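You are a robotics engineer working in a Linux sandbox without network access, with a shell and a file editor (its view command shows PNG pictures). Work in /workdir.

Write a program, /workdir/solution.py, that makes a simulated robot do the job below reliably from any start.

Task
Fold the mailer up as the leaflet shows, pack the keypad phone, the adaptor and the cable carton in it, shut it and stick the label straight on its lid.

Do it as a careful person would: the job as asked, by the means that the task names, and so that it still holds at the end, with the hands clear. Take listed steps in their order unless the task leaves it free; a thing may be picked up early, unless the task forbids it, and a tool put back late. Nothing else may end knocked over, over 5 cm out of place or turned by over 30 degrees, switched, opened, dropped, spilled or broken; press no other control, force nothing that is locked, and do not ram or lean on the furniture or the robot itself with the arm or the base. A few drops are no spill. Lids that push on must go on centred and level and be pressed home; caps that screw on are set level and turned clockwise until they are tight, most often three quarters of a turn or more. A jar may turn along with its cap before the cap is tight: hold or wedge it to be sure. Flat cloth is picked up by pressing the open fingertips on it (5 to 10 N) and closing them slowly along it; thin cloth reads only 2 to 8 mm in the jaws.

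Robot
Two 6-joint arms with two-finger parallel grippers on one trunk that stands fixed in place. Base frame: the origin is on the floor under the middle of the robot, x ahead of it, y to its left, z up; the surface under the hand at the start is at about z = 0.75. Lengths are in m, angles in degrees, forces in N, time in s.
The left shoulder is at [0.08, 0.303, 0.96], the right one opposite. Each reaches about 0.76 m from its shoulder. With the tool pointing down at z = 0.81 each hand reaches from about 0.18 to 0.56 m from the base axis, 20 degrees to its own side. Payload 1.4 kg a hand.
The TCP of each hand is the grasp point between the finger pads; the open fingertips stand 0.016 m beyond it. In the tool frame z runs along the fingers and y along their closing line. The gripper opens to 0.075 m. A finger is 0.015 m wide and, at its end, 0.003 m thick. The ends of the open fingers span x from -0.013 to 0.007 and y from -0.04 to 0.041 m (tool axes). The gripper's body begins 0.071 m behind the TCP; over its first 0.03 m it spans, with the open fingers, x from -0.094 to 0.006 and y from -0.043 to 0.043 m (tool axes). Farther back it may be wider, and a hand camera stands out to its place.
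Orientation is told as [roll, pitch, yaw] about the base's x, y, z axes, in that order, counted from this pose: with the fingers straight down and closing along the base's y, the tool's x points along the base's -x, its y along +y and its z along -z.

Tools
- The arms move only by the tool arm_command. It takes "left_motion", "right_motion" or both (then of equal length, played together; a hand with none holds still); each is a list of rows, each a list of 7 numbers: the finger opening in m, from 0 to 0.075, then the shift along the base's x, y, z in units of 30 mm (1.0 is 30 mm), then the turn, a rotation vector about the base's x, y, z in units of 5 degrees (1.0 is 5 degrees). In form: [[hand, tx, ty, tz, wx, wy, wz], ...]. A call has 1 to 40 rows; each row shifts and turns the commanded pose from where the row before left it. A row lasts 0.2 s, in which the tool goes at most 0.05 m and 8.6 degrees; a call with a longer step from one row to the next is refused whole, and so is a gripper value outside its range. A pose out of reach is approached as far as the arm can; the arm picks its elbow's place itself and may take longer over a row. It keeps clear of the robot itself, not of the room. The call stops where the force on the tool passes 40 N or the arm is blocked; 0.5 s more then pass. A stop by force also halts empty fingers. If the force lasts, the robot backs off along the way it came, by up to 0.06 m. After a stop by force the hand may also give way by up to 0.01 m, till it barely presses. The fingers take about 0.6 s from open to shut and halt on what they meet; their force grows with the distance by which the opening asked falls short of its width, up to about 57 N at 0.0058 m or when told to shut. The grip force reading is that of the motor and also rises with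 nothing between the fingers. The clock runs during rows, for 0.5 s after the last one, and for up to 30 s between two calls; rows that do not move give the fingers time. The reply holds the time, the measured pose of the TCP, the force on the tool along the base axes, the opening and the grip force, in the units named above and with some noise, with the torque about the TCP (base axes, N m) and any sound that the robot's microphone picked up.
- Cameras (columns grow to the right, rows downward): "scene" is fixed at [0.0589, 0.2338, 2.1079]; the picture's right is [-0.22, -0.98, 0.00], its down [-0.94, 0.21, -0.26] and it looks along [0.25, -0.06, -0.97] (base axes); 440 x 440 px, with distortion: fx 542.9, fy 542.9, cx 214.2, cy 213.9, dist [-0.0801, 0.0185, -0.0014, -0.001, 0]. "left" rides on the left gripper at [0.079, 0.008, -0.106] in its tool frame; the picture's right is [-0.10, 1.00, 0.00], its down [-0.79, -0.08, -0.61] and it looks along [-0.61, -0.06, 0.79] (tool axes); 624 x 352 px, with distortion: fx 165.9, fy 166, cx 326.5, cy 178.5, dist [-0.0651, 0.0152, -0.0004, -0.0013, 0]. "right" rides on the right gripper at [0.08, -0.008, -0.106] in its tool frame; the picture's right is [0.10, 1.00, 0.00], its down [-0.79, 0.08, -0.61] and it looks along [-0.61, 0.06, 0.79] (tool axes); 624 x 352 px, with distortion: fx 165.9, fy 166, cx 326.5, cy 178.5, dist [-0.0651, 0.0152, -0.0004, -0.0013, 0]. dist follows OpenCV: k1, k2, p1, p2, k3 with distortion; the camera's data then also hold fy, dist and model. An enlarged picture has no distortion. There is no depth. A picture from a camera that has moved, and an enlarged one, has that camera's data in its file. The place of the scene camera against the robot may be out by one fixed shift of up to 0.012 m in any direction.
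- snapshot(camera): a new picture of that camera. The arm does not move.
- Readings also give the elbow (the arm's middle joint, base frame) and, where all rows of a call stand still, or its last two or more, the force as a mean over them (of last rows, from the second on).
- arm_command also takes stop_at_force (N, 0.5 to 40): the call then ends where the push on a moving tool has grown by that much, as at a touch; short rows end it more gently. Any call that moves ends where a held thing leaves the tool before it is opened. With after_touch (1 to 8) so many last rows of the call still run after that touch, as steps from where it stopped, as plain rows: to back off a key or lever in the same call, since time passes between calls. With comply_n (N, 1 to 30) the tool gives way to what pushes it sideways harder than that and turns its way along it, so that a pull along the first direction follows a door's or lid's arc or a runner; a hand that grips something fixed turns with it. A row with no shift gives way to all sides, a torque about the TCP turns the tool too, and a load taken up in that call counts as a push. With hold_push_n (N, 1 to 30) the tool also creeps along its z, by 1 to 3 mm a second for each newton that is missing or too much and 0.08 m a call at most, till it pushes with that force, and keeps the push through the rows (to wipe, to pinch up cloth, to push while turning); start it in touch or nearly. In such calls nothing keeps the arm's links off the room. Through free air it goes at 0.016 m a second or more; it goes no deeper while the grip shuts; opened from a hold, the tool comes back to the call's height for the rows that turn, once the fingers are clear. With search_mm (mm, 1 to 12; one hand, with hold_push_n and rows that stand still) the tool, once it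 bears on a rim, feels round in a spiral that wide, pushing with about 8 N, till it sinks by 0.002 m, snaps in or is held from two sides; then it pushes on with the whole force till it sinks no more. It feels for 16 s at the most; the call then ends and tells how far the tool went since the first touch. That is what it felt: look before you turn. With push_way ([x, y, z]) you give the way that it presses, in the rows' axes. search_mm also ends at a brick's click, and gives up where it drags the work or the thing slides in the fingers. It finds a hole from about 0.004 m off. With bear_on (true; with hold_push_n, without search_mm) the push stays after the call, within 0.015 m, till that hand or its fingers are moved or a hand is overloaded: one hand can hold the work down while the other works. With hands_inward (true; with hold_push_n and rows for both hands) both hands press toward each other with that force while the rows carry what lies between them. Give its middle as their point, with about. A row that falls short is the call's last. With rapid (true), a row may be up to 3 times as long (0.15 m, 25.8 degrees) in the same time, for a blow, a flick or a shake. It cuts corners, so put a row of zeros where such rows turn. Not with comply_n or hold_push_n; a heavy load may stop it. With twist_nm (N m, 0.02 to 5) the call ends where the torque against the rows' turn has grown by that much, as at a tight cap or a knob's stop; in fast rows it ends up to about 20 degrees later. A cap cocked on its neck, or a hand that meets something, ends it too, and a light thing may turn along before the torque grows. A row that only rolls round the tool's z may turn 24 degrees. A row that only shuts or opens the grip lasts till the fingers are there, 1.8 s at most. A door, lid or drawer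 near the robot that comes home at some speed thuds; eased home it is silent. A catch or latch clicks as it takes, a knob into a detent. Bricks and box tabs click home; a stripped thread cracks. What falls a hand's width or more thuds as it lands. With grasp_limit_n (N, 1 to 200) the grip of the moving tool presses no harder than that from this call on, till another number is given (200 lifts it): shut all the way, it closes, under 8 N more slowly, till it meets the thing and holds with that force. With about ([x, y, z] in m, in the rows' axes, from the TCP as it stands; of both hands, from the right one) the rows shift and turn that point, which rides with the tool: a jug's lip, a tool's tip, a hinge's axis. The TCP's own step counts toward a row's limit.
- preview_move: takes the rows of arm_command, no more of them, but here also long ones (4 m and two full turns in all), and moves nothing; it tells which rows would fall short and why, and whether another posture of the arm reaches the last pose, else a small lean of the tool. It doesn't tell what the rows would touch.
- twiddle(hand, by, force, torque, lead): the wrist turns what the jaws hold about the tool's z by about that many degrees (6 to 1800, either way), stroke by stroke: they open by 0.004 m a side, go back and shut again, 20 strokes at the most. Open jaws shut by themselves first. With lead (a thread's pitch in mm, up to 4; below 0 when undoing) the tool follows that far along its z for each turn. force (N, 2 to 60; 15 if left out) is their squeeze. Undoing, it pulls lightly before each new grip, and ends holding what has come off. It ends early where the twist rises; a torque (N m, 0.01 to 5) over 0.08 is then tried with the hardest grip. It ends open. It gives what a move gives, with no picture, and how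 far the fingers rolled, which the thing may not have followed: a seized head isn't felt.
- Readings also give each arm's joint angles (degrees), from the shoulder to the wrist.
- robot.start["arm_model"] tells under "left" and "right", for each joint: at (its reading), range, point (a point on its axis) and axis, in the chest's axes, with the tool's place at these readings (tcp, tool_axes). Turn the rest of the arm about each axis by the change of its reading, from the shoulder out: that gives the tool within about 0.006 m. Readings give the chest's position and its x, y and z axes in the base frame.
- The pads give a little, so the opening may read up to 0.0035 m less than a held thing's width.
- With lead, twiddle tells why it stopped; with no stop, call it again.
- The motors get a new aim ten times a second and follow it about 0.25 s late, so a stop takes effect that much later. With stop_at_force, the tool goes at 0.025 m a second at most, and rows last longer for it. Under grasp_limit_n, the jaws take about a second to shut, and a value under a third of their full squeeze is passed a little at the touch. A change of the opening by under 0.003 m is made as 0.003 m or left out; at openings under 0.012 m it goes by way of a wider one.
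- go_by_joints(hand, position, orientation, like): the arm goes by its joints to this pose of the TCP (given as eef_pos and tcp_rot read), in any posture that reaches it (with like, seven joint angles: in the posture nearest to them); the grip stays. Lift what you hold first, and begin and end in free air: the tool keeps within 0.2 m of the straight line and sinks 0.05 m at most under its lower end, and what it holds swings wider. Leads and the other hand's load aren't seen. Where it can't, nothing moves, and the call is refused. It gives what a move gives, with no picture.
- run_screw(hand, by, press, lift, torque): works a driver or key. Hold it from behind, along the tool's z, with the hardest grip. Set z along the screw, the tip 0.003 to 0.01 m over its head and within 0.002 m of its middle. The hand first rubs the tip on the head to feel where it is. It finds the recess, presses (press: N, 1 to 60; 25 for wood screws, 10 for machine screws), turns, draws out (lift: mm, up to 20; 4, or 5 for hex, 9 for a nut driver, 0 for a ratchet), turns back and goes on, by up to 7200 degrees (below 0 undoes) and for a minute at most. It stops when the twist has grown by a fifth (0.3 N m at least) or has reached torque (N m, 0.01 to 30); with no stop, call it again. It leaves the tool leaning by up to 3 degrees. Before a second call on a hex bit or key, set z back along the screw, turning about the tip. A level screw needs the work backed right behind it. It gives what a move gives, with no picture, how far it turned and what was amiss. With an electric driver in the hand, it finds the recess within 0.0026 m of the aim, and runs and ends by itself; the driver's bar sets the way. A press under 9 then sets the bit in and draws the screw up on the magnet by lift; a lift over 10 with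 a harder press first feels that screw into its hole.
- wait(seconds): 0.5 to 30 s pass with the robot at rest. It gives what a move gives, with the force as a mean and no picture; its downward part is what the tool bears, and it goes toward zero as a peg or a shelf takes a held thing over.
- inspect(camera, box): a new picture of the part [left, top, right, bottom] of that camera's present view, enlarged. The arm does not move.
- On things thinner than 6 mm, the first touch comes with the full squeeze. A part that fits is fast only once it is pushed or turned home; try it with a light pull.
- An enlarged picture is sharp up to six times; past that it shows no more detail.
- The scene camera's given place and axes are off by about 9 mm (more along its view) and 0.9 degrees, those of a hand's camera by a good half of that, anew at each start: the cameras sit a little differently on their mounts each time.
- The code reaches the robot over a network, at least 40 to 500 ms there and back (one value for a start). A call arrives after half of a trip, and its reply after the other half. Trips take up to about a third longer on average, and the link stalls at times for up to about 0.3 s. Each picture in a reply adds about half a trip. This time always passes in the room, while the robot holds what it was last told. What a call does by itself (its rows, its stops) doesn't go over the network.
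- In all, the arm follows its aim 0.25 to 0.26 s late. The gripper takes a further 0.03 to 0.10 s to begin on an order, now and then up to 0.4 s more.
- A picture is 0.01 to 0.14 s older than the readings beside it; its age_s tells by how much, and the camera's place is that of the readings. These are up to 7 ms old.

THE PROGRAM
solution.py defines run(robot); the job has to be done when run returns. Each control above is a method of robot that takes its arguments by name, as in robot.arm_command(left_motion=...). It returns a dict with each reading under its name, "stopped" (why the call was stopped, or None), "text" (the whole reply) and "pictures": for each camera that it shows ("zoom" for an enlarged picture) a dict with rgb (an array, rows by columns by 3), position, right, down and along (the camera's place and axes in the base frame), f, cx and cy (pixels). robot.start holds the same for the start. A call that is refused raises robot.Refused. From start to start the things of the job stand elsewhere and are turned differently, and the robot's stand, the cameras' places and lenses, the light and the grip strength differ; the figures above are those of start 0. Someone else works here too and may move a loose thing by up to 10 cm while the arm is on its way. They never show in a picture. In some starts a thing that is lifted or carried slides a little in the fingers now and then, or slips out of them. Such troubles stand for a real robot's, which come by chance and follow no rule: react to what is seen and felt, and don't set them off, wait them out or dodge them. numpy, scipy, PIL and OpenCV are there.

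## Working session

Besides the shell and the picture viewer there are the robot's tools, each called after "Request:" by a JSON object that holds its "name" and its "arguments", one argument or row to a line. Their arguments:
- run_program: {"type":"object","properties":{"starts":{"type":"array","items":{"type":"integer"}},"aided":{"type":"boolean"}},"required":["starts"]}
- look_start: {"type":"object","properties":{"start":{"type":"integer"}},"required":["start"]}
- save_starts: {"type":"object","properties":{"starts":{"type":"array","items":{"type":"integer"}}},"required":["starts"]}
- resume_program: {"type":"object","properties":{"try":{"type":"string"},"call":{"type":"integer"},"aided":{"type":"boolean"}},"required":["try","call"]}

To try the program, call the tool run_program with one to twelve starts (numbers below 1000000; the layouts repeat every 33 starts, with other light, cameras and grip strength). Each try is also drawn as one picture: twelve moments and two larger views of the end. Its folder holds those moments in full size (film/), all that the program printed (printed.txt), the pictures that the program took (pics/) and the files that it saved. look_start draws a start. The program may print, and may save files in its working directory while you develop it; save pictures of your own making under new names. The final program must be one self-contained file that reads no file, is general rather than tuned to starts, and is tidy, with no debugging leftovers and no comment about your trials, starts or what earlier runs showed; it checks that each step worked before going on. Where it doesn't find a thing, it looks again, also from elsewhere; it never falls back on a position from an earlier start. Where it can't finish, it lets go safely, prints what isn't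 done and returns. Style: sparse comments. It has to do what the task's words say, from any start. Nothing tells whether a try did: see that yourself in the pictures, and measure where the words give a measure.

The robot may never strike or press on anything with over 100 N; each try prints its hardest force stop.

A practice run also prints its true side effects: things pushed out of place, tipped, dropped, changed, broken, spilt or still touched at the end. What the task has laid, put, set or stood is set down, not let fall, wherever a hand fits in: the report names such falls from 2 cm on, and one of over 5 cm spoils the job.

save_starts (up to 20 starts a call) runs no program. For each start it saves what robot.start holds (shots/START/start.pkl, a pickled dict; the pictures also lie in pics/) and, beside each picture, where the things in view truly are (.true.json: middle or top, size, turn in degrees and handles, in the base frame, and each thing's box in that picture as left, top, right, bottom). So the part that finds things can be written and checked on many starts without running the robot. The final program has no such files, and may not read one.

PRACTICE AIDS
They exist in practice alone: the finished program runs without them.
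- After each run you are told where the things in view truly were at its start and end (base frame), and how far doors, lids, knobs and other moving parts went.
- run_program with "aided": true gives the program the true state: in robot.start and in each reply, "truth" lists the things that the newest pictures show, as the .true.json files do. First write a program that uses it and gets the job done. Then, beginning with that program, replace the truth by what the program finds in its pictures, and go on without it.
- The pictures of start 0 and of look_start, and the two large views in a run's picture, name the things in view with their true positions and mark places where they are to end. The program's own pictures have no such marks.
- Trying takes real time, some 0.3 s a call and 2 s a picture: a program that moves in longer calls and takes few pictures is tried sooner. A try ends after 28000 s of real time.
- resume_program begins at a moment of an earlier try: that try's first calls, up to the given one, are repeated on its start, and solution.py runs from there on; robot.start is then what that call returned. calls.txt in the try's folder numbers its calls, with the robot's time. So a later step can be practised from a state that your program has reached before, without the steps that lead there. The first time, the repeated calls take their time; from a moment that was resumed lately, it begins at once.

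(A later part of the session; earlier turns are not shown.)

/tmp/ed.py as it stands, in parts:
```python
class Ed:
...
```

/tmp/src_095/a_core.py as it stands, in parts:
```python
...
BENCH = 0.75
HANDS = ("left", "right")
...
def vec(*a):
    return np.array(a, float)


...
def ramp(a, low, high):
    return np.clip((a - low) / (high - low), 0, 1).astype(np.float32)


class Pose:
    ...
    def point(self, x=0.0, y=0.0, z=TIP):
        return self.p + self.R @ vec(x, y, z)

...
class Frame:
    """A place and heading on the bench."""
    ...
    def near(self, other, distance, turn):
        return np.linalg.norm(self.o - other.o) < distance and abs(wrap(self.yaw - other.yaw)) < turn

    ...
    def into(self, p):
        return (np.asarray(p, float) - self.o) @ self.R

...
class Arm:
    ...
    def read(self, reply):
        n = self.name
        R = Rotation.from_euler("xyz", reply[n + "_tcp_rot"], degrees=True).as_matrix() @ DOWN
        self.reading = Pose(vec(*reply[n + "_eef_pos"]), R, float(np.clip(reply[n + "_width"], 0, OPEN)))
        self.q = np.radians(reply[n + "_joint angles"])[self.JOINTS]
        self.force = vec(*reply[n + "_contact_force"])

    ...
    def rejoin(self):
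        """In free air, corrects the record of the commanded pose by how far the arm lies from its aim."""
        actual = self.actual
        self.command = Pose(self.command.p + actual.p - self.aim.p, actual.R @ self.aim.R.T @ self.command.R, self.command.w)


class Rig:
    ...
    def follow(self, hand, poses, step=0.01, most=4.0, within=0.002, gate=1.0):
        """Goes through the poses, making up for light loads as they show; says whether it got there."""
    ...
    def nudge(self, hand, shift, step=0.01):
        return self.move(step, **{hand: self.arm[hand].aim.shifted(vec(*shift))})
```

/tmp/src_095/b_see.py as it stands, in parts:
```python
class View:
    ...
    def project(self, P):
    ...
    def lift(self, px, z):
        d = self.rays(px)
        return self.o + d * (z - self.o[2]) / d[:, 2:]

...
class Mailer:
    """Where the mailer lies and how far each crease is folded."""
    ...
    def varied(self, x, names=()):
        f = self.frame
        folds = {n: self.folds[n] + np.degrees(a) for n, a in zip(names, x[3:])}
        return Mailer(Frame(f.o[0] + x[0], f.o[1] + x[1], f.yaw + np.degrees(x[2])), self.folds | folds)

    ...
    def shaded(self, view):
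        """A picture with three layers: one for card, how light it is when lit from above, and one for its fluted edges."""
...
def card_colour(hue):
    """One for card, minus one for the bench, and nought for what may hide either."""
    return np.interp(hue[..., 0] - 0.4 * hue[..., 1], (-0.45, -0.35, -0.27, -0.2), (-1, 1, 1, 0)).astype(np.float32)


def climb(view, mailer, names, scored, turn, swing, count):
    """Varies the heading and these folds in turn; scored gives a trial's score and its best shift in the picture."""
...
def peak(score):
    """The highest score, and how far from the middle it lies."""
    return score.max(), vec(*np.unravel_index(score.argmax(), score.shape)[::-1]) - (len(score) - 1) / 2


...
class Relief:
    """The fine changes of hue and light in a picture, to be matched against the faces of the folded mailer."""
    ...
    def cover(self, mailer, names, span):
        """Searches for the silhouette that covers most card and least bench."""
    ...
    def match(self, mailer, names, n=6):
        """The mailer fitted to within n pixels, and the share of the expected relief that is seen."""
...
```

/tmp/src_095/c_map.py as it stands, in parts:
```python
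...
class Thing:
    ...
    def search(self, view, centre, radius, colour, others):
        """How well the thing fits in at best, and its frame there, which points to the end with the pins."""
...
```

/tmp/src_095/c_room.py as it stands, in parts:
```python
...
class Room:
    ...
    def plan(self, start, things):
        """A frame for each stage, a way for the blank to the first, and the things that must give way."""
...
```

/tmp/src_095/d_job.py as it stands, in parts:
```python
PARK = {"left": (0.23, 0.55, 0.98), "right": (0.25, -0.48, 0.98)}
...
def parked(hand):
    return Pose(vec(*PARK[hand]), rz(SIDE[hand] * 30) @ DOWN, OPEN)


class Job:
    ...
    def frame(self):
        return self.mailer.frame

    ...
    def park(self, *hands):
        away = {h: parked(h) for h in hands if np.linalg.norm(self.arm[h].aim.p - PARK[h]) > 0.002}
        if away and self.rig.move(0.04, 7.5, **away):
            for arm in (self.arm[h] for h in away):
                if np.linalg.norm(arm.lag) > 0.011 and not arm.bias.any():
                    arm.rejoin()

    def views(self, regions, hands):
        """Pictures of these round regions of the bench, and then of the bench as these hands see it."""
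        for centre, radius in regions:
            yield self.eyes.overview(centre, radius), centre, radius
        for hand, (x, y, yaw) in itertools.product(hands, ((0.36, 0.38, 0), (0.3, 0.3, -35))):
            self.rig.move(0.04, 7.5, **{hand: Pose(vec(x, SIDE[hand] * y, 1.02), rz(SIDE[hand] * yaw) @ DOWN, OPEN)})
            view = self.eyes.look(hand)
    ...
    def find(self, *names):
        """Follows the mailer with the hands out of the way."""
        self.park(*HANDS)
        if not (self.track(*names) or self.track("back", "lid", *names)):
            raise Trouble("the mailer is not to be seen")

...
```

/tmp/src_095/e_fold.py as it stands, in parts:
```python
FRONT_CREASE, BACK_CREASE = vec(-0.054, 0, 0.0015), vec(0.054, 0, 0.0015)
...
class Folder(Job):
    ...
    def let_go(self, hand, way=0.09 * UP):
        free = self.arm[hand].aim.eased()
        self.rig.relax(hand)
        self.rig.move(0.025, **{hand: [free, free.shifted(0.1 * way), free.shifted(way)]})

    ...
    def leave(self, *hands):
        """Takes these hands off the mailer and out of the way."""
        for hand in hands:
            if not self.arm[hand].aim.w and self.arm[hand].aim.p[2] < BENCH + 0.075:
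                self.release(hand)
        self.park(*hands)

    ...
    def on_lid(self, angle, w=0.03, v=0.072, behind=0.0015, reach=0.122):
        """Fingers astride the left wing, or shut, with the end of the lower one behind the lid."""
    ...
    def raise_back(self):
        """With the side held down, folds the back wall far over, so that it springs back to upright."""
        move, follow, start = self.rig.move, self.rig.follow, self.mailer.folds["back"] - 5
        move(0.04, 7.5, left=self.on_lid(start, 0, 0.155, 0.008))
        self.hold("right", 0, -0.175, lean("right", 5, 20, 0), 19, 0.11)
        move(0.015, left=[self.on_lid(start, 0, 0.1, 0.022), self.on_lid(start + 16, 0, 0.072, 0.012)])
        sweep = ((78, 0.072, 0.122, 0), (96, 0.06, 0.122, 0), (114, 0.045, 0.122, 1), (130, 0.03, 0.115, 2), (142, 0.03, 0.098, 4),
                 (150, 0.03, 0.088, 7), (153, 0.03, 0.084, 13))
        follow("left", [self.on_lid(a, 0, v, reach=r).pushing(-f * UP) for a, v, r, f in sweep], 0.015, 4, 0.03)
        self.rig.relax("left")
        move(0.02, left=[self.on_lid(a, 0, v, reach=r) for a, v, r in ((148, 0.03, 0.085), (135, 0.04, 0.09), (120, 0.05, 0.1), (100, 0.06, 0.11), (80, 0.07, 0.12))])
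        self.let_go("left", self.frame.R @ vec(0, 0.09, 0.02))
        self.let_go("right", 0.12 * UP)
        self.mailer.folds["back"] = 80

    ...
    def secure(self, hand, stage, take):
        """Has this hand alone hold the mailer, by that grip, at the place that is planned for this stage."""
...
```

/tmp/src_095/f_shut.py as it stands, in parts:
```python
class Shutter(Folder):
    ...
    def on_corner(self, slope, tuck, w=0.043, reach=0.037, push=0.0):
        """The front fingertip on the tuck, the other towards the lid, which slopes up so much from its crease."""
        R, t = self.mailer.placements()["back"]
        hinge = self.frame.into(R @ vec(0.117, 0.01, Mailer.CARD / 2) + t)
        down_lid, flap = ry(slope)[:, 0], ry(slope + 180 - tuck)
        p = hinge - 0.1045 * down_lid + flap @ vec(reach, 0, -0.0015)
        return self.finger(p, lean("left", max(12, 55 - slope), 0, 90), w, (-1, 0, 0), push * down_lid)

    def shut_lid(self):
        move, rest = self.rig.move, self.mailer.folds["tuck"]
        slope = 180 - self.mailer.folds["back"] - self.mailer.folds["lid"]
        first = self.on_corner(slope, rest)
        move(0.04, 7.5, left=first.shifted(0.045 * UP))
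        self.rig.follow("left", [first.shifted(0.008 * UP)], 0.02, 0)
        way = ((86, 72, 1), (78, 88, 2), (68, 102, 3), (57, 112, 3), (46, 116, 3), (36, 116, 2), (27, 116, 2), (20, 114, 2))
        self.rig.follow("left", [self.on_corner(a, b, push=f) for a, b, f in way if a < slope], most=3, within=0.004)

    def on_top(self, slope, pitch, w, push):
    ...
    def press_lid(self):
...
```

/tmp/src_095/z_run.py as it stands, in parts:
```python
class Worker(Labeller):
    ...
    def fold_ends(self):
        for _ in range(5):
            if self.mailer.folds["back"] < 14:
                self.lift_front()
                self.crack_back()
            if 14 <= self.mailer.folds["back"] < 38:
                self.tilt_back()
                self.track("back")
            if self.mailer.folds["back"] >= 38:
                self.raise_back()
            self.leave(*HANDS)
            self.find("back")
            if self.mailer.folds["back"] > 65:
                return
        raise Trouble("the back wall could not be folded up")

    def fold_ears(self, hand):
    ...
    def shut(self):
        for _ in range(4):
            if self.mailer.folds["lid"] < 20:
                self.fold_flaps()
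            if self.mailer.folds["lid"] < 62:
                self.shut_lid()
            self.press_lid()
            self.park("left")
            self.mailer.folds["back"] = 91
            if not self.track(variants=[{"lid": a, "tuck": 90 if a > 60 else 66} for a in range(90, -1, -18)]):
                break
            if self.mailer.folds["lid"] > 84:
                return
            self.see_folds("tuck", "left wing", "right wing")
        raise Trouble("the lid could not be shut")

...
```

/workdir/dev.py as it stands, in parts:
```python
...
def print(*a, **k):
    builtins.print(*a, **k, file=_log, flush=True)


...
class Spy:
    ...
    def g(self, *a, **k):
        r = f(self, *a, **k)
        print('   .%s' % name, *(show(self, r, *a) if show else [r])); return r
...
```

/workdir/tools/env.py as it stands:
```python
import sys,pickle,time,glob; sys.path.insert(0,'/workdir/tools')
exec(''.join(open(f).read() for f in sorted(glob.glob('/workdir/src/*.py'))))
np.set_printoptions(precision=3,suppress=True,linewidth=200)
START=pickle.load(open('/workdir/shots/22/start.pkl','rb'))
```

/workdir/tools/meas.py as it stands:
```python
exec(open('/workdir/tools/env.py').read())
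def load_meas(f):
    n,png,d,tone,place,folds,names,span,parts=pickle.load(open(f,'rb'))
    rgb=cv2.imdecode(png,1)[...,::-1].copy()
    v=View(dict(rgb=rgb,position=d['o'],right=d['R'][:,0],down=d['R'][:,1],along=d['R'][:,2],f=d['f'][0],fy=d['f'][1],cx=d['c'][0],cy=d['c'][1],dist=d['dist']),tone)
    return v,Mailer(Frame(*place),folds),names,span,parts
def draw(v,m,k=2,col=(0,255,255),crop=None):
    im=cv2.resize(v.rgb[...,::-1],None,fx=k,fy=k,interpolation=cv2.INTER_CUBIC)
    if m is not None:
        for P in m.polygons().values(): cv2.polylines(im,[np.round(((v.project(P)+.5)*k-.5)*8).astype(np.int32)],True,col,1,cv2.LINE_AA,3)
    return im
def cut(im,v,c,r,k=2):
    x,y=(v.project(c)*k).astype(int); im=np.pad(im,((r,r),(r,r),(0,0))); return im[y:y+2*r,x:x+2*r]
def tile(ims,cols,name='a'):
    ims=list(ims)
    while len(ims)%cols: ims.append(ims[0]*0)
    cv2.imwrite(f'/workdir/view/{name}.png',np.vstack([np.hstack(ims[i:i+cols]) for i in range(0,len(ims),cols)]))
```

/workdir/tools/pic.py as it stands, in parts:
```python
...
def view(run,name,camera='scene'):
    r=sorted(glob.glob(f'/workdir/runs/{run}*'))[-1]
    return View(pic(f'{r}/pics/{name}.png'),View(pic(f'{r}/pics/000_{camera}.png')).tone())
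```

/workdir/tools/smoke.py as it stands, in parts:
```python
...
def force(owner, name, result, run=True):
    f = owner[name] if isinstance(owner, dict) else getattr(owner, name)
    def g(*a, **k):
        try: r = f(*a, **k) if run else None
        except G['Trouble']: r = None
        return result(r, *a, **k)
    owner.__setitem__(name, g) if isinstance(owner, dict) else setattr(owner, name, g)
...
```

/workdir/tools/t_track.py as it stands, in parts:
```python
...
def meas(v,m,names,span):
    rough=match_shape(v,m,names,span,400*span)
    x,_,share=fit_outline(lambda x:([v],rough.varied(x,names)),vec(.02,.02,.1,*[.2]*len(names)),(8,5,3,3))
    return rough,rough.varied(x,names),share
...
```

View /workdir/view/a.png

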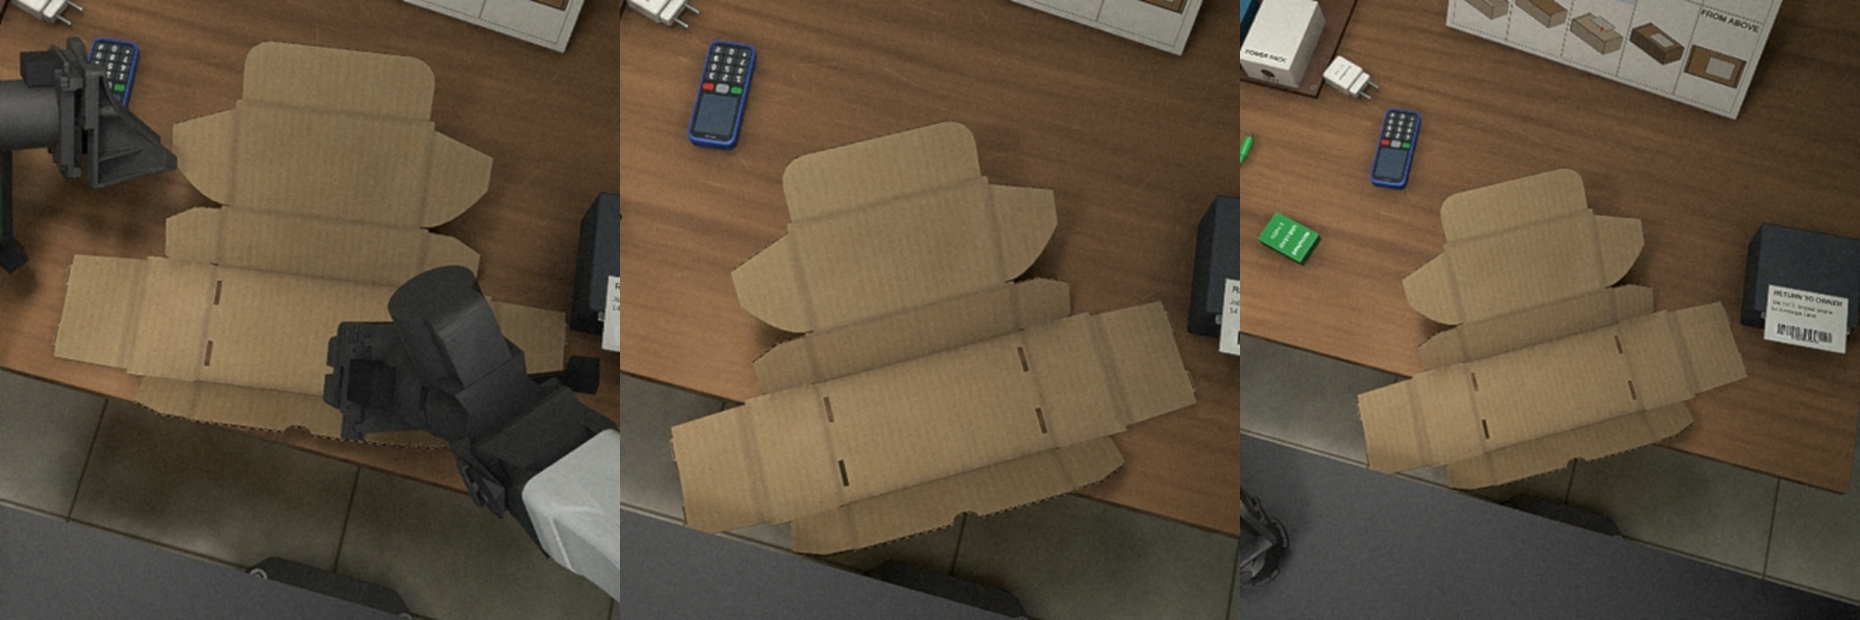

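```bash
cd /workdir && cat > /tmp/t_trk.py <<'E'
exec(open('/workdir/tools/meas.py').read())
import sys,time,re
cv2.setNumThreads(1)
part=int(sys.argv[1])
files=sorted(glob.glob('/workdir/runs/09[45]_start*/meas_*.pkl'))
rng=np.random.default_rng(1); files=[f for f in files if rng.random()<0.11 or ('start124' in f and int(f[-7:-4])>440)]
def wide(r,m,n):
    best=None
    seen=cv2.GaussianBlur(r.seen,(0,0),1.5); seen=np.pad(seen,((n,n),(n,n),(0,0)))
    for dy in (-9,-6,-3,0,3,6,9):
        t=Mailer(Frame(*m.frame.o[:2],m.frame.yaw+dy),m.folds); shape=t.shaded(r.view)
        x,y,w,h=np.maximum(cv2.boundingRect(shape[...,0].astype(np.uint8)),(0,0,1,1))
        s,sh=peak(cv2.matchTemplate(seen[y:y+h+2*n,x:x+w+2*n],shape[y:y+h,x:x+w],cv2.TM_CCORR))
        if best is None or s>best[0]: best=(s,sh,t)
    o=r.view.lift(r.view.project(best[2].frame.o)+best[1],BENCH)[0]
    return Mailer(Frame(*o[:2],best[2].frame.yaw),m.folds)
out=[]
for f in files[part::2]:
    v,m,names,span,parts=load_meas(f)
    if span>0.05: continue
    edge=float(re.search(r'edge ([\d.]+)',open(f.rsplit('/',1)[0]+'/log.txt').read())[1])
    r=Relief(v,edge); free=tuple(dict.fromkeys(("lid" if m.folds["right outer"] else "back", *names)))
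    if m.folds['tuck']>80 or parts.get('mailer lid',{}).get('now',0)>20: m.folds['lid']=parts['mailer lid']['now']
    T=parts['mailer']['centre']
    def res(a):
        b,s=r.match(a,free); return round(float(s),2),np.round(b.frame.into(T)[:2]*1000).astype(int).tolist()
    t0=time.time(); d=res(m); t1=time.time()
    p=m.varied(vec(*rng.uniform(-.025,.025,2),rng.uniform(-.1,.1)))
    c=res(r.cover(p,names,span)); t2=time.time()
    n=int(0.04*v.f[0]/1.35)
    w=res(wide(r,p,n)); t3=time.time()
    r.card=np.maximum(r.card,-ramp(v.log[...,1],-0.75,-0.35))
    k=res(r.cover(p,names,span))
    print(f[13:],'direct',d,'cover',c,'wide',w,'dark',k,'%.1f %.1f %.1f'%(t1-t0,t2-t1,t3-t2),flush=True)
E
(python /tmp/t_trk.py 0 > /tmp/trk0.txt 2>&1 &); timeout 500 python /tmp/t_trk.py 1 > /tmp/trk1.txt 2>&1; sleep 15; cat > /tmp/an.py <<'E'
import re,sys
rows=[l for f in ('/tmp/trk0.txt','/tmp/trk1.txt') for l in open(f) if 'direct' in l]
bad={k:0 for k in ('direct','cover','wide','dark')}
for l in rows:
    r={k:eval(v) for k,v in re.findall(r'(\w+) (\([\d.-]+, \[.*?\]\))',l)}
    best=max(r.values()); b=[k for k,v in r.items() if max(abs(v[1][0]-best[1][0]),abs(v[1][1]-best[1][1]))>3]
    for k in b: bad[k]+=1
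    if b: print(l.strip(),b)
print(len(rows),bad)
E
python /tmp/an.py; tail -2 /tmp/trk1.txt
```

```text
/094_start4/meas_228.pkl direct (0.02, [-11, -31]) cover (0.1, [-10, -10]) wide (0.1, [-10, -9]) dark (0.15, [3, -9]) 0.5 0.7 0.6 ['direct', 'cover', 'wide']
/094_start4/meas_424.pkl direct (0.27, [6, -8]) cover (0.26, [6, -9]) wide (0.14, [15, -8]) dark (0.26, [6, -9]) 0.4 0.7 0.6 ['wide']
/094_start4/meas_351.pkl direct (0.18, [13, -8]) cover (0.24, [6, -9]) wide (0.24, [6, -9]) dark (0.24, [6, -8]) 0.4 0.8 0.5 ['direct']
/094_start7/meas_196.pkl direct (0.29, [12, 4]) cover (0.29, [12, 5]) wide (0.1, [22, 5]) dark (0.29, [12, 5]) 0.4 0.7 0.5 ['wide']
/095_start124/meas_504.pkl direct (0.34, [-2, 5]) cover (0.2, [0, 27]) wide (0.37, [-1, 5]) dark (0.36, [-2, 5]) 0.4 0.5 0.4 ['cover']
/095_start124/meas_542.pkl direct (0.07, [-1, 28]) cover (0.02, [13, 10]) wide (0.13, [-1, 5]) dark (0.07, [5, 4]) 0.4 0.5 0.5 ['direct', 'cover', 'dark']
/095_start124/meas_563.pkl direct (0.07, [75, 5]) cover (0.05, [12, 12]) wide (0.07, [38, 23]) dark (0.05, [12, 12]) 0.3 0.5 0.3 ['cover', 'wide', 'dark']
/095_start4/meas_760.pkl direct (0.14, [28, -9]) cover (0.21, [6, -10]) wide (0.21, [5, -10]) dark (0.21, [6, -10]) 0.3 0.4 0.4 ['direct']
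89 {'direct': 4, 'cover': 4, 'wide': 4, 'dark': 2}
/095_start4/meas_639.pkl direct (0.36, [6, -9]) cover (0.36, [5, -9]) wide (0.36, [5, -9]) dark (0.36, [5, -9]) 0.3 0.4 0.4
/095_start4/meas_760.pkl direct (0.14, [28, -9]) cover (0.21, [6, -10]) wide (0.21, [5, -10]) dark (0.21, [6, -10]) 0.3 0.4 0.4
```

```bash
cd /workdir && python - <<'E'
exec(open('/workdir/tools/ed.py').read())
r=Ed('src/b_see.py')
r('''        self.view, self.card, light = view, card_colour(view.hue), view.log[..., 1]
''','''        self.view, light = view, view.log[..., 1]
        self.card = np.maximum(card_colour(view.hue), -ramp(light, -0.75, -0.35))
''')
r('''        view = self.view
        n = int(span * view.f[0] / (2 * (mailer.frame.o - view.o) @ view.R[:, 2]))
        card''','''        view, n = self.view, self.pixels(mailer, span) // 2
        card''')
r('''    def cover(self, mailer, names, span):
''','''    def pixels(self, mailer, span):
        return int(span * self.view.f[0] / ((mailer.frame.o - self.view.o) @ self.view.R[:, 2]))

    def guesses(self, mailer, names, span):
        """The mailer where it was, and where its colour and its relief put it within this span."""
        return mailer, self.cover(mailer, names, span), self.match(mailer, (), self.pixels(mailer, span), 6 + 100 * span)[0]

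    def cover(self, mailer, names, span):
''')
r('''    def match(self, mailer, names, n=6):
''','''    def match(self, mailer, names, n=6, turn=3):
''')
r('''climb(self.view, mailer, names, scored, 3, 6, 7)''','''climb(self.view, mailer, names, scored, turn, 6, 7)''')
r=Ed('src/d_job.py')
r('''        rough = [relief.cover(Mailer(self.frame, self.mailer.folds | folds), names, span) for folds in variants]
''','''        rough = [guess for folds in variants for guess in relief.guesses(Mailer(self.frame, self.mailer.folds | folds), names, span)]
''')
E
cat > /tmp/t_trk.py <<'E'
exec(open('/workdir/tools/meas.py').read())
import sys,time,re
cv2.setNumThreads(1)
part=int(sys.argv[1])
files=sorted(glob.glob('/workdir/runs/09[45]_start*/meas_*.pkl'))
rng=np.random.default_rng(2); files=[f for f in files if rng.random()<0.13 or ('start124' in f and int(f[-7:-4])>440) or ('start123' in f and int(f[-7:-4])>170)]
for f in files[part::2]:
    v,m,names,span,parts=load_meas(f)
    log=open(f.rsplit('/',1)[0]+'/log.txt').read()
    edge=float(re.search(r'edge ([\d.]+)',log)[1])
    G=np.median([[float(x) for x in g.split()] for g in re.findall(r'measure 0\.[3-9]\d .*? err \[(.*?)\]',log)],0)[:2]
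    r=Relief(v,edge); free=tuple(dict.fromkeys(("lid" if m.folds["right outer"] else "back", *names)))
    if m.folds['tuck']>80 or parts.get('mailer lid',{}).get('now',0)>20: m.folds['lid']=parts['mailer lid']['now']
    T=parts['mailer']['centre']
    def res(a):
        b,s=r.match(a,free); return round(float(s),2),np.round(b.frame.into(T)[:2]*1000-G).astype(int).tolist()
    t0=time.time()
    p=m.varied(vec(*rng.uniform(-.015,.015,2),rng.uniform(-.06,.06))) if span<.05 and rng.random()<.6 else m
    out=[res(g) for g in r.guesses(p,names,span)]
    print(f[13:],span,out,'%.1f'%(time.time()-t0),'BAD' if max(map(abs,max(out)[1]))>3 else '',flush=True)
E
(python /tmp/t_trk.py 0 > /tmp/trk0.txt 2>&1 &); timeout 500 python /tmp/t_trk.py 1 > /tmp/trk1.txt 2>&1; sleep 15; cat /tmp/trk[01].txt | wc -l;  grep -h -E "BAD|start124|start123" /tmp/trk[01].txt
```

```text
118
/095_start123/meas_174.pkl 0.03 [(0.02, [-70, -7]), (0.12, [-11, -6]), (0.02, [-40, 0])] 1.9 BAD
/095_start123/meas_176.pkl 0.03 [(0.02, [-79, -11]), (0.14, [-8, -3]), (0.03, [-66, -37])] 2.7 BAD
/095_start123/meas_192.pkl 0.03 [(0.02, [-63, -17]), (0.03, [-72, -20]), (0.04, [-30, 3])] 1.9 BAD
/095_start123/meas_194.pkl 0.03 [(0.02, [-73, -11]), (0.02, [-73, -17]), (0.03, [-46, -5])] 2.4 BAD
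/095_start124/meas_250.pkl 0.02 [(0.27, [1, 0]), (0.26, [1, 0]), (0.27, [1, 0])] 1.9 
/095_start124/meas_459.pkl 0.03 [(0.26, [0, 0]), (0.26, [0, 0]), (0.27, [1, 0])] 1.2 
/095_start124/meas_467.pkl 0.12 [(0.23, [1, 0]), (0.23, [1, 0]), (0.23, [1, 0])] 1.0 
/095_start124/meas_504.pkl 0.03 [(0.34, [0, 1]), (0.35, [0, 1]), (0.36, [1, 0])] 1.0 
/095_start124/meas_542.pkl 0.03 [(0.07, [1, 24]), (0.06, [6, 4]), (0.14, [1, 0])] 1.0 
/095_start124/meas_563.pkl 0.03 [(0.02, [61, -14]), (0.12, [9, 4]), (0.08, [76, 21])] 1.0 BAD
/095_start124/meas_582.pkl 0.03 [(0.18, [3, 0]), (0.23, [0, 1]), (0.2, [3, 0])] 1.0 
/095_start124/meas_598.pkl 0.03 [(0.16, [8, 1]), (0.25, [2, 1]), (0.25, [0, 0])] 1.0 
/095_start123/meas_175.pkl 0.12 [(0.02, [-58, -1]), (0.02, [-58, -4]), (0.12, [-3, -1])] 1.9 
/095_start123/meas_177.pkl 0.12 [(0.03, [-62, -4]), (0.36, [-3, 0]), (0.14, [-3, -1])] 2.4 
/095_start123/meas_193.pkl 0.12 [(0.02, [-60, -24]), (0.03, [-65, -2]), (0.11, [-37, 0])] 1.6 BAD
/095_start123/meas_195.pkl 0.12 [(0.04, [-43, -5]), (0.04, [-82, -3]), (0.11, [-38, 0])] 2.1 BAD
/095_start124/meas_450.pkl 0.03 [(0.27, [1, 0]), (0.28, [1, 0]), (0.27, [1, 0])] 1.2 
/095_start124/meas_466.pkl 0.03 [(0.22, [1, 0]), (0.22, [0, 0]), (0.22, [2, 0])] 1.2 
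/095_start124/meas_482.pkl 0.03 [(0.24, [1, 0]), (0.25, [2, 0]), (0.27, [2, 0])] 1.1 
/095_start124/meas_505.pkl 0.12 [(0.39, [2, 0]), (0.39, [1, 0]), (0.38, [1, 0])] 0.9 
/095_start124/meas_543.pkl 0.12 [(0.09, [2, 24]), (0.05, [26, 7]), (0.17, [31, 0])] 1.0 BAD
/095_start124/meas_564.pkl 0.12 [(0.05, [29, 1]), (0.15, [1, 0]), (0.11, [150, -71])] 0.9 
/095_start124/meas_583.pkl 0.12 [(0.25, [0, 1]), (0.25, [0, 1]), (0.25, [0, 0])] 0.9 
/095_start124/meas_614.pkl 0.03 [(0.26, [4, 1]), (0.26, [4, 1]), (0.26, [3, 1])] 1.0 BAD
/095_start128/meas_347.pkl 0.03 [(0.3, [-5, 0]), (0.29, [-5, 0]), (0.3, [-5, 0])] 1.3 BAD
```

```bash
cd /workdir && python - <<'E'
exec(open('/workdir/tools/ed.py').read())
r=Ed('src/d_job.py')
r('''        rough = [guess for folds in variants for guess in relief.guesses(Mailer(self.frame, self.mailer.folds | folds), names, span)]
''','''        rough = [guess for folds in variants
                 for guess in relief.guesses(Mailer(self.frame, self.mailer.folds | folds), free if span > 0.1 else names, span)]
''')
r('''        away = {h: parked(h) for h in hands if np.linalg.norm(self.arm[h].aim.p - PARK[h]) > 0.002}
        if away and self.rig.move(0.04, 7.5, **away):
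            for arm in (self.arm[h] for h in away):
                if np.linalg.norm(arm.lag) > 0.011 and not arm.bias.any():
                    arm.rejoin()
''','''        away = {h: parked(h) for h in hands if np.linalg.norm(self.arm[h].aim.p - PARK[h]) > 0.002}
        for _ in range(4):
            if not away or self.rig.move(0.04, 7.5, **away):
                break
            for hand in away:
                self.rig.nudge(hand, (0.02, 0, 0.05), 0.03)
        else:
            return
        for arm in (self.arm[h] for h in away):
            if np.linalg.norm(arm.lag) > 0.011 and not arm.bias.any():
                arm.rejoin()
''')
r=Ed('src/f_shut.py')
r('''    def shut_lid(self):
        move, rest = self.rig.move, self.mailer.folds["tuck"]
''','''    def shut_lid(self):
        """Folds the tuck under and brings the lid down by its corner; says whether nothing got in the way."""
        move, rest = self.rig.move, self.mailer.folds["tuck"]
''')
r('''        first = self.on_corner(slope, rest)
''','''        first = self.on_corner(slope, rest, 0.055)
''')
r('''        way = ((86, 72, 1), (78, 88, 2), (68, 102, 3), (57, 112, 3), (46, 116, 3), (36, 116, 2), (27, 116, 2), (20, 114, 2))
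        self.rig.follow("left", [self.on_corner(a, b, push=f) for a, b, f in way if a < slope], most=3, within=0.004)
''','''        astride = [self.on_corner(a, b, 0.055, push=f) for a, b, f in ((86, 72, 1), (79, 90, 2), (75, 105, 3)) if a < slope]
        if astride:
            self.rig.follow("left", astride, most=3, within=0.01)
        if self.arm["left"].force[2] > 13:
            self.let_go("left")
            return False
        way = ((68, 104, 3), (57, 112, 3), (46, 116, 3), (36, 116, 2), (27, 116, 2), (20, 114, 2))
        self.rig.follow("left", [self.on_corner(a, b, push=f) for a, b, f in way if a < slope], most=3, within=0.004)
        return True
''')
r=Ed('src/z_run.py')
r('''            if self.mailer.folds["lid"] < 62:
                self.shut_lid()
            self.press_lid()
''','''            if self.mailer.folds["lid"] >= 62 or self.shut_lid():
                self.press_lid()
''')
r('''            if self.mailer.folds["back"] >= 38:
                self.raise_back()
''','''            if self.mailer.folds["back"] >= 38:
                if not self.frame.near(Frame(*self.plan["flat"]), 0.035, 11):
                    self.park(*HANDS)
                    self.secure("right", "flat", self.take_front)
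                    self.leave("right")
                    self.find("back")
                self.raise_back()
''')
r=Ed('src/e_fold.py')
r('''        move(0.02, left=[self.on_lid(a, 0, v, reach=r) for a, v, r in ((148, 0.03, 0.085), (135, 0.04, 0.09), (120, 0.05, 0.1), (100, 0.06, 0.11), (80, 0.07, 0.12))])
''','''        u, _, z = self.frame.into(self.arm["left"].aim.point()) - BACK_CREASE
        back = ((148, 0.03, 0.085), (135, 0.04, 0.09), (120, 0.05, 0.1), (100, 0.06, 0.11), (80, 0.07, 0.12))
        move(0.02, left=[self.on_lid(a, 0, v, reach=r) for a, v, r in back if a < max(90, np.degrees(np.arctan2(z, u)) + 5)])
''')
E
for d in runs/095_start*; do echo "=== $d"; grep -E "STOP|>> .*(reach|short)|False|rejoin|\.pack |press_label" $d/log.txt | grep -v -E "left the tool|in_place|see_front False" | cut -c1-150 | head -22; done
```

```text
=== runs/095_start115
   .pack keypad phone [ 7 -2 11] -90 t0
   .pack adaptor [  2 -35  31] 0 t0
   .pack cable carton [ 0 30 29] -1 t0
  [567] STOP stopped in row 4 (left hand): the force on the tool passed its limit at 40 N (the readings are from after the stop); the commanded pose i
   .press_label [ 1  1 64] -1 t3
=== runs/095_start117
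   .previews False
   .pack keypad phone [ 6 -1 11] 88 t0
   .pack adaptor [  6 -33  31] 3 t0
   .previews False
   .pack cable carton [ 0 29 29] 179 t0
   .press_label [-4 -2 64] -2 t3
=== runs/095_start122
  [353] STOP stopped in row 4 (left hand): the force on the tool passed its limit at 40 N (the readings are from after the stop); the commanded pose i
   .rejoin right
   .pack keypad phone [ 8 -8 11] 89 t0
   .pack adaptor [  4 -28  31] 0 t0
  [463] STOP stopped in row 3 (left hand): the force on the tool passed its limit at 40 N (the readings are from after the stop); the commanded pose i
   .pick False cable carton (0, 33) w66
   .pack cable carton [ 5 31 29] -180 t0
   .press_label [-1  0 64] -1 t3
=== runs/095_start123
   track [373.  86.] 8.2 {'back': 80} False
  [186] >> left hand out of reach, approached as far as the arm can: row 3 (row 3: the arm would meet the robot's body; short by 0.004 m and 1.0 degre
  [187] >> left hand out of reach, approached as far as the arm can: row 1 (row 1: the arm would meet the robot's body; short by 0.011 m and 2.0 degre
  [188] >> left hand out of reach, approached as far as the arm can: row 6 (row 6: the arm would meet the robot's body; short by 0.015 m and 1.0 degre
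  [190] >> left hand out of reach, approached as far as the arm can: row 2 (row 2: the arm would meet the robot's body; short by 0.032 m and 5.0 degre
  [191] >> left hand out of reach, approached as far as the arm can: row 1 (row 1: the arm would meet the robot's body; short by 0.029 m and 4.0 degre
   track [307.  62.] 30.3 {'back': 80} False
   track [307.  62.] 30.3 {'back': 80, 'lid': -13} False
  [198] >> left hand out of reach, approached as far as the arm can: row 2 (row 2: the arm would meet the robot's body; short by 0.008 m and 0.0 degre
  [199] >> left hand out of reach, approached as far as the arm can: row 1 (row 1: the arm would meet the robot's body; short by 0.035 m and 8.0 degre
=== runs/095_start124
  [316] STOP stopped in row 3 (right hand): the force on the tool passed its limit at 40 N (the readings are from after the stop); the commanded pose 
   .pack keypad phone [ 7 -5 11] 88 t0
  [406] STOP stopped in row 3 (left hand): the force on the tool passed its limit at 40 N (the readings are from after the stop); the commanded pose i
   .pick False adaptor (180, 33) w62
   .pack adaptor [  2 -32  31] -180 t0
   .pack cable carton [ 3 30 29] -180 t0
=== runs/095_start126
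   .pick False cable carton (0, 33) w66
  [128] >> right hand out of reach, approached as far as the arm can: row 3 (row 3: the arm would meet the robot's body; short by 0.01 m and 0.0 degre
  [129] >> right hand out of reach, approached as far as the arm can: row 2 (row 2: the arm would meet the robot's body; short by 0.006 m and 1.0 degr
  [176] STOP stopped in row 2 (left hand): the arm was blocked (hand on something outside); the commanded pose is now the measured one [0.5, -0.3, 0.6
   .rejoin left
   .pack keypad phone [ 3 -5 11] -90 t0
   .pack adaptor [  4 -31  31] 179 t0
   .pack cable carton [-2 29 29] 0 t0
  [652] STOP stopped in row 4 (left hand): the force on the tool passed its limit at 40 N (the readings are from after the stop); the commanded pose i
   .press_label [ 0 -3 64] -1 t3
=== runs/095_start128
   .pack keypad phone [ 7 -2 11] 90 t0
   .pack adaptor [  5 -31  31] 0 t0
   .pack cable carton [ 5 29 29] 0 t0
   .press_label [-3 -2 64] -1 t3
=== runs/095_start129
   .pry_front False -0.047
   .pack keypad phone [ 7  1 11] 88 t0
   .pack adaptor [  4 -31  31] 1 t0
   .pack cable carton [ 3 31 29] -3 t0
   .press_label [ 2 -3 64] -1 t3
=== runs/095_start130
  [161] STOP stopped in row 3 (right hand): the force on the tool passed its limit at 40 N (the readings are from after the stop); the commanded pose 
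   .scoop_front False
  [378] STOP stopped in row 4 (left hand): the force on the tool passed its limit at 40 N (the readings are from after the stop); the commanded pose i
   .pack keypad phone [ 8 -8 11] -91 t0
   .pack adaptor [  3 -29  31] 0 t0
   .pack cable carton [ 3 33 29] -2 t0
   .press_label [-2 -2 64] 1 t3
=== runs/095_start17
   .pack keypad phone [ 7  1 11] 91 t0
   .pack adaptor [  4 -30  31] -2 t0
   .pack cable carton [ 4 31 29] -3 t0
  [600] STOP stopped in row 4 (left hand): the force on the tool passed its limit at 40 N (the readings are from after the stop); the commanded pose i
   .press_label [-1  0 64] -2 t3
=== runs/095_start2
  [122] STOP stopped in row 5 (left hand): the force on the tool passed its limit at 40 N (the readings are from after the stop); the commanded pose i
  [299] STOP stopped in row 2 (left hand): the arm was blocked (hand on something outside); the commanded pose is now the measured one [2.0, 0.5, 1.4]
   .rejoin left
  [429] STOP stopped in row 3 (right hand): the force on the tool passed its limit at 40 N (the readings are from after the stop); the commanded pose 
  [465] STOP stopped in row 4 (right hand): the force on the tool passed its limit at 40 N (the readings are from after the stop); the commanded pose 
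   .pack keypad phone [ 7 -6 11] 91 t0
   .pack adaptor [  4 -33  31] 178 t0
   .pack cable carton [-1 29 29] 0 t0
   .press_label [-3 -2 64] 1 t3
=== runs/095_start4
   .previews False
  [56] >> left hand out of reach, approached as far as the arm can: row 12 (row 12: the arm would meet the robot's body; short by 0.01 m and 1.0 degre
  [127] >> left hand out of reach, approached as far as the arm can: row 3 (row 3: the arm would meet the robot's body; short by 0.01 m and 0.0 degree
   .pick False keypad phone (0, 20) w71
  [142] >> left hand out of reach, approached as far as the arm can: row 3 (row 3: the arm would meet the robot's body; short by 0.01 m and 0.0 degree
   .pick False keypad phone (0, 20) w71
  [157] >> left hand out of reach, approached as far as the arm can: row 3 (row 3: the arm would meet the robot's body; short by 0.009 m and 0.0 degre
   .pick False keypad phone (0, 20) w71
  [172] >> left hand out of reach, approached as far as the arm can: row 3 (row 3: the arm would meet the robot's body; short by 0.009 m and 0.0 degre
   .pick False keypad phone (0, 20) w71
  [187] >> left hand out of reach, approached as far as the arm can: row 3 (row 3: the arm would meet the robot's body; short by 0.009 m and 0.0 degre
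   .pick False keypad phone (0, 20) w71
  [202] >> left hand out of reach, approached as far as the arm can: row 3 (row 3: the arm would meet the robot's body; short by 0.008 m and 0.0 degre
   .pick False keypad phone (0, 20) w71
  [218] >> left hand out of reach, approached as far as the arm can: row 1 (row 1: the arm would meet the robot's body; short by 0.004 m and 1.0 degre
   .previews False
  [407] >> left hand out of reach, approached as far as the arm can: row 1 (row 1: the arm would meet the robot's body; short by 0.023 m and 4.0 degre
   .rejoin left
   .pack keypad phone [ 7 -2 11] 89 t0
   .pack adaptor [  3 -32  31] -180 t0
   .pack cable carton [ 5 29 29] -2 t0
```

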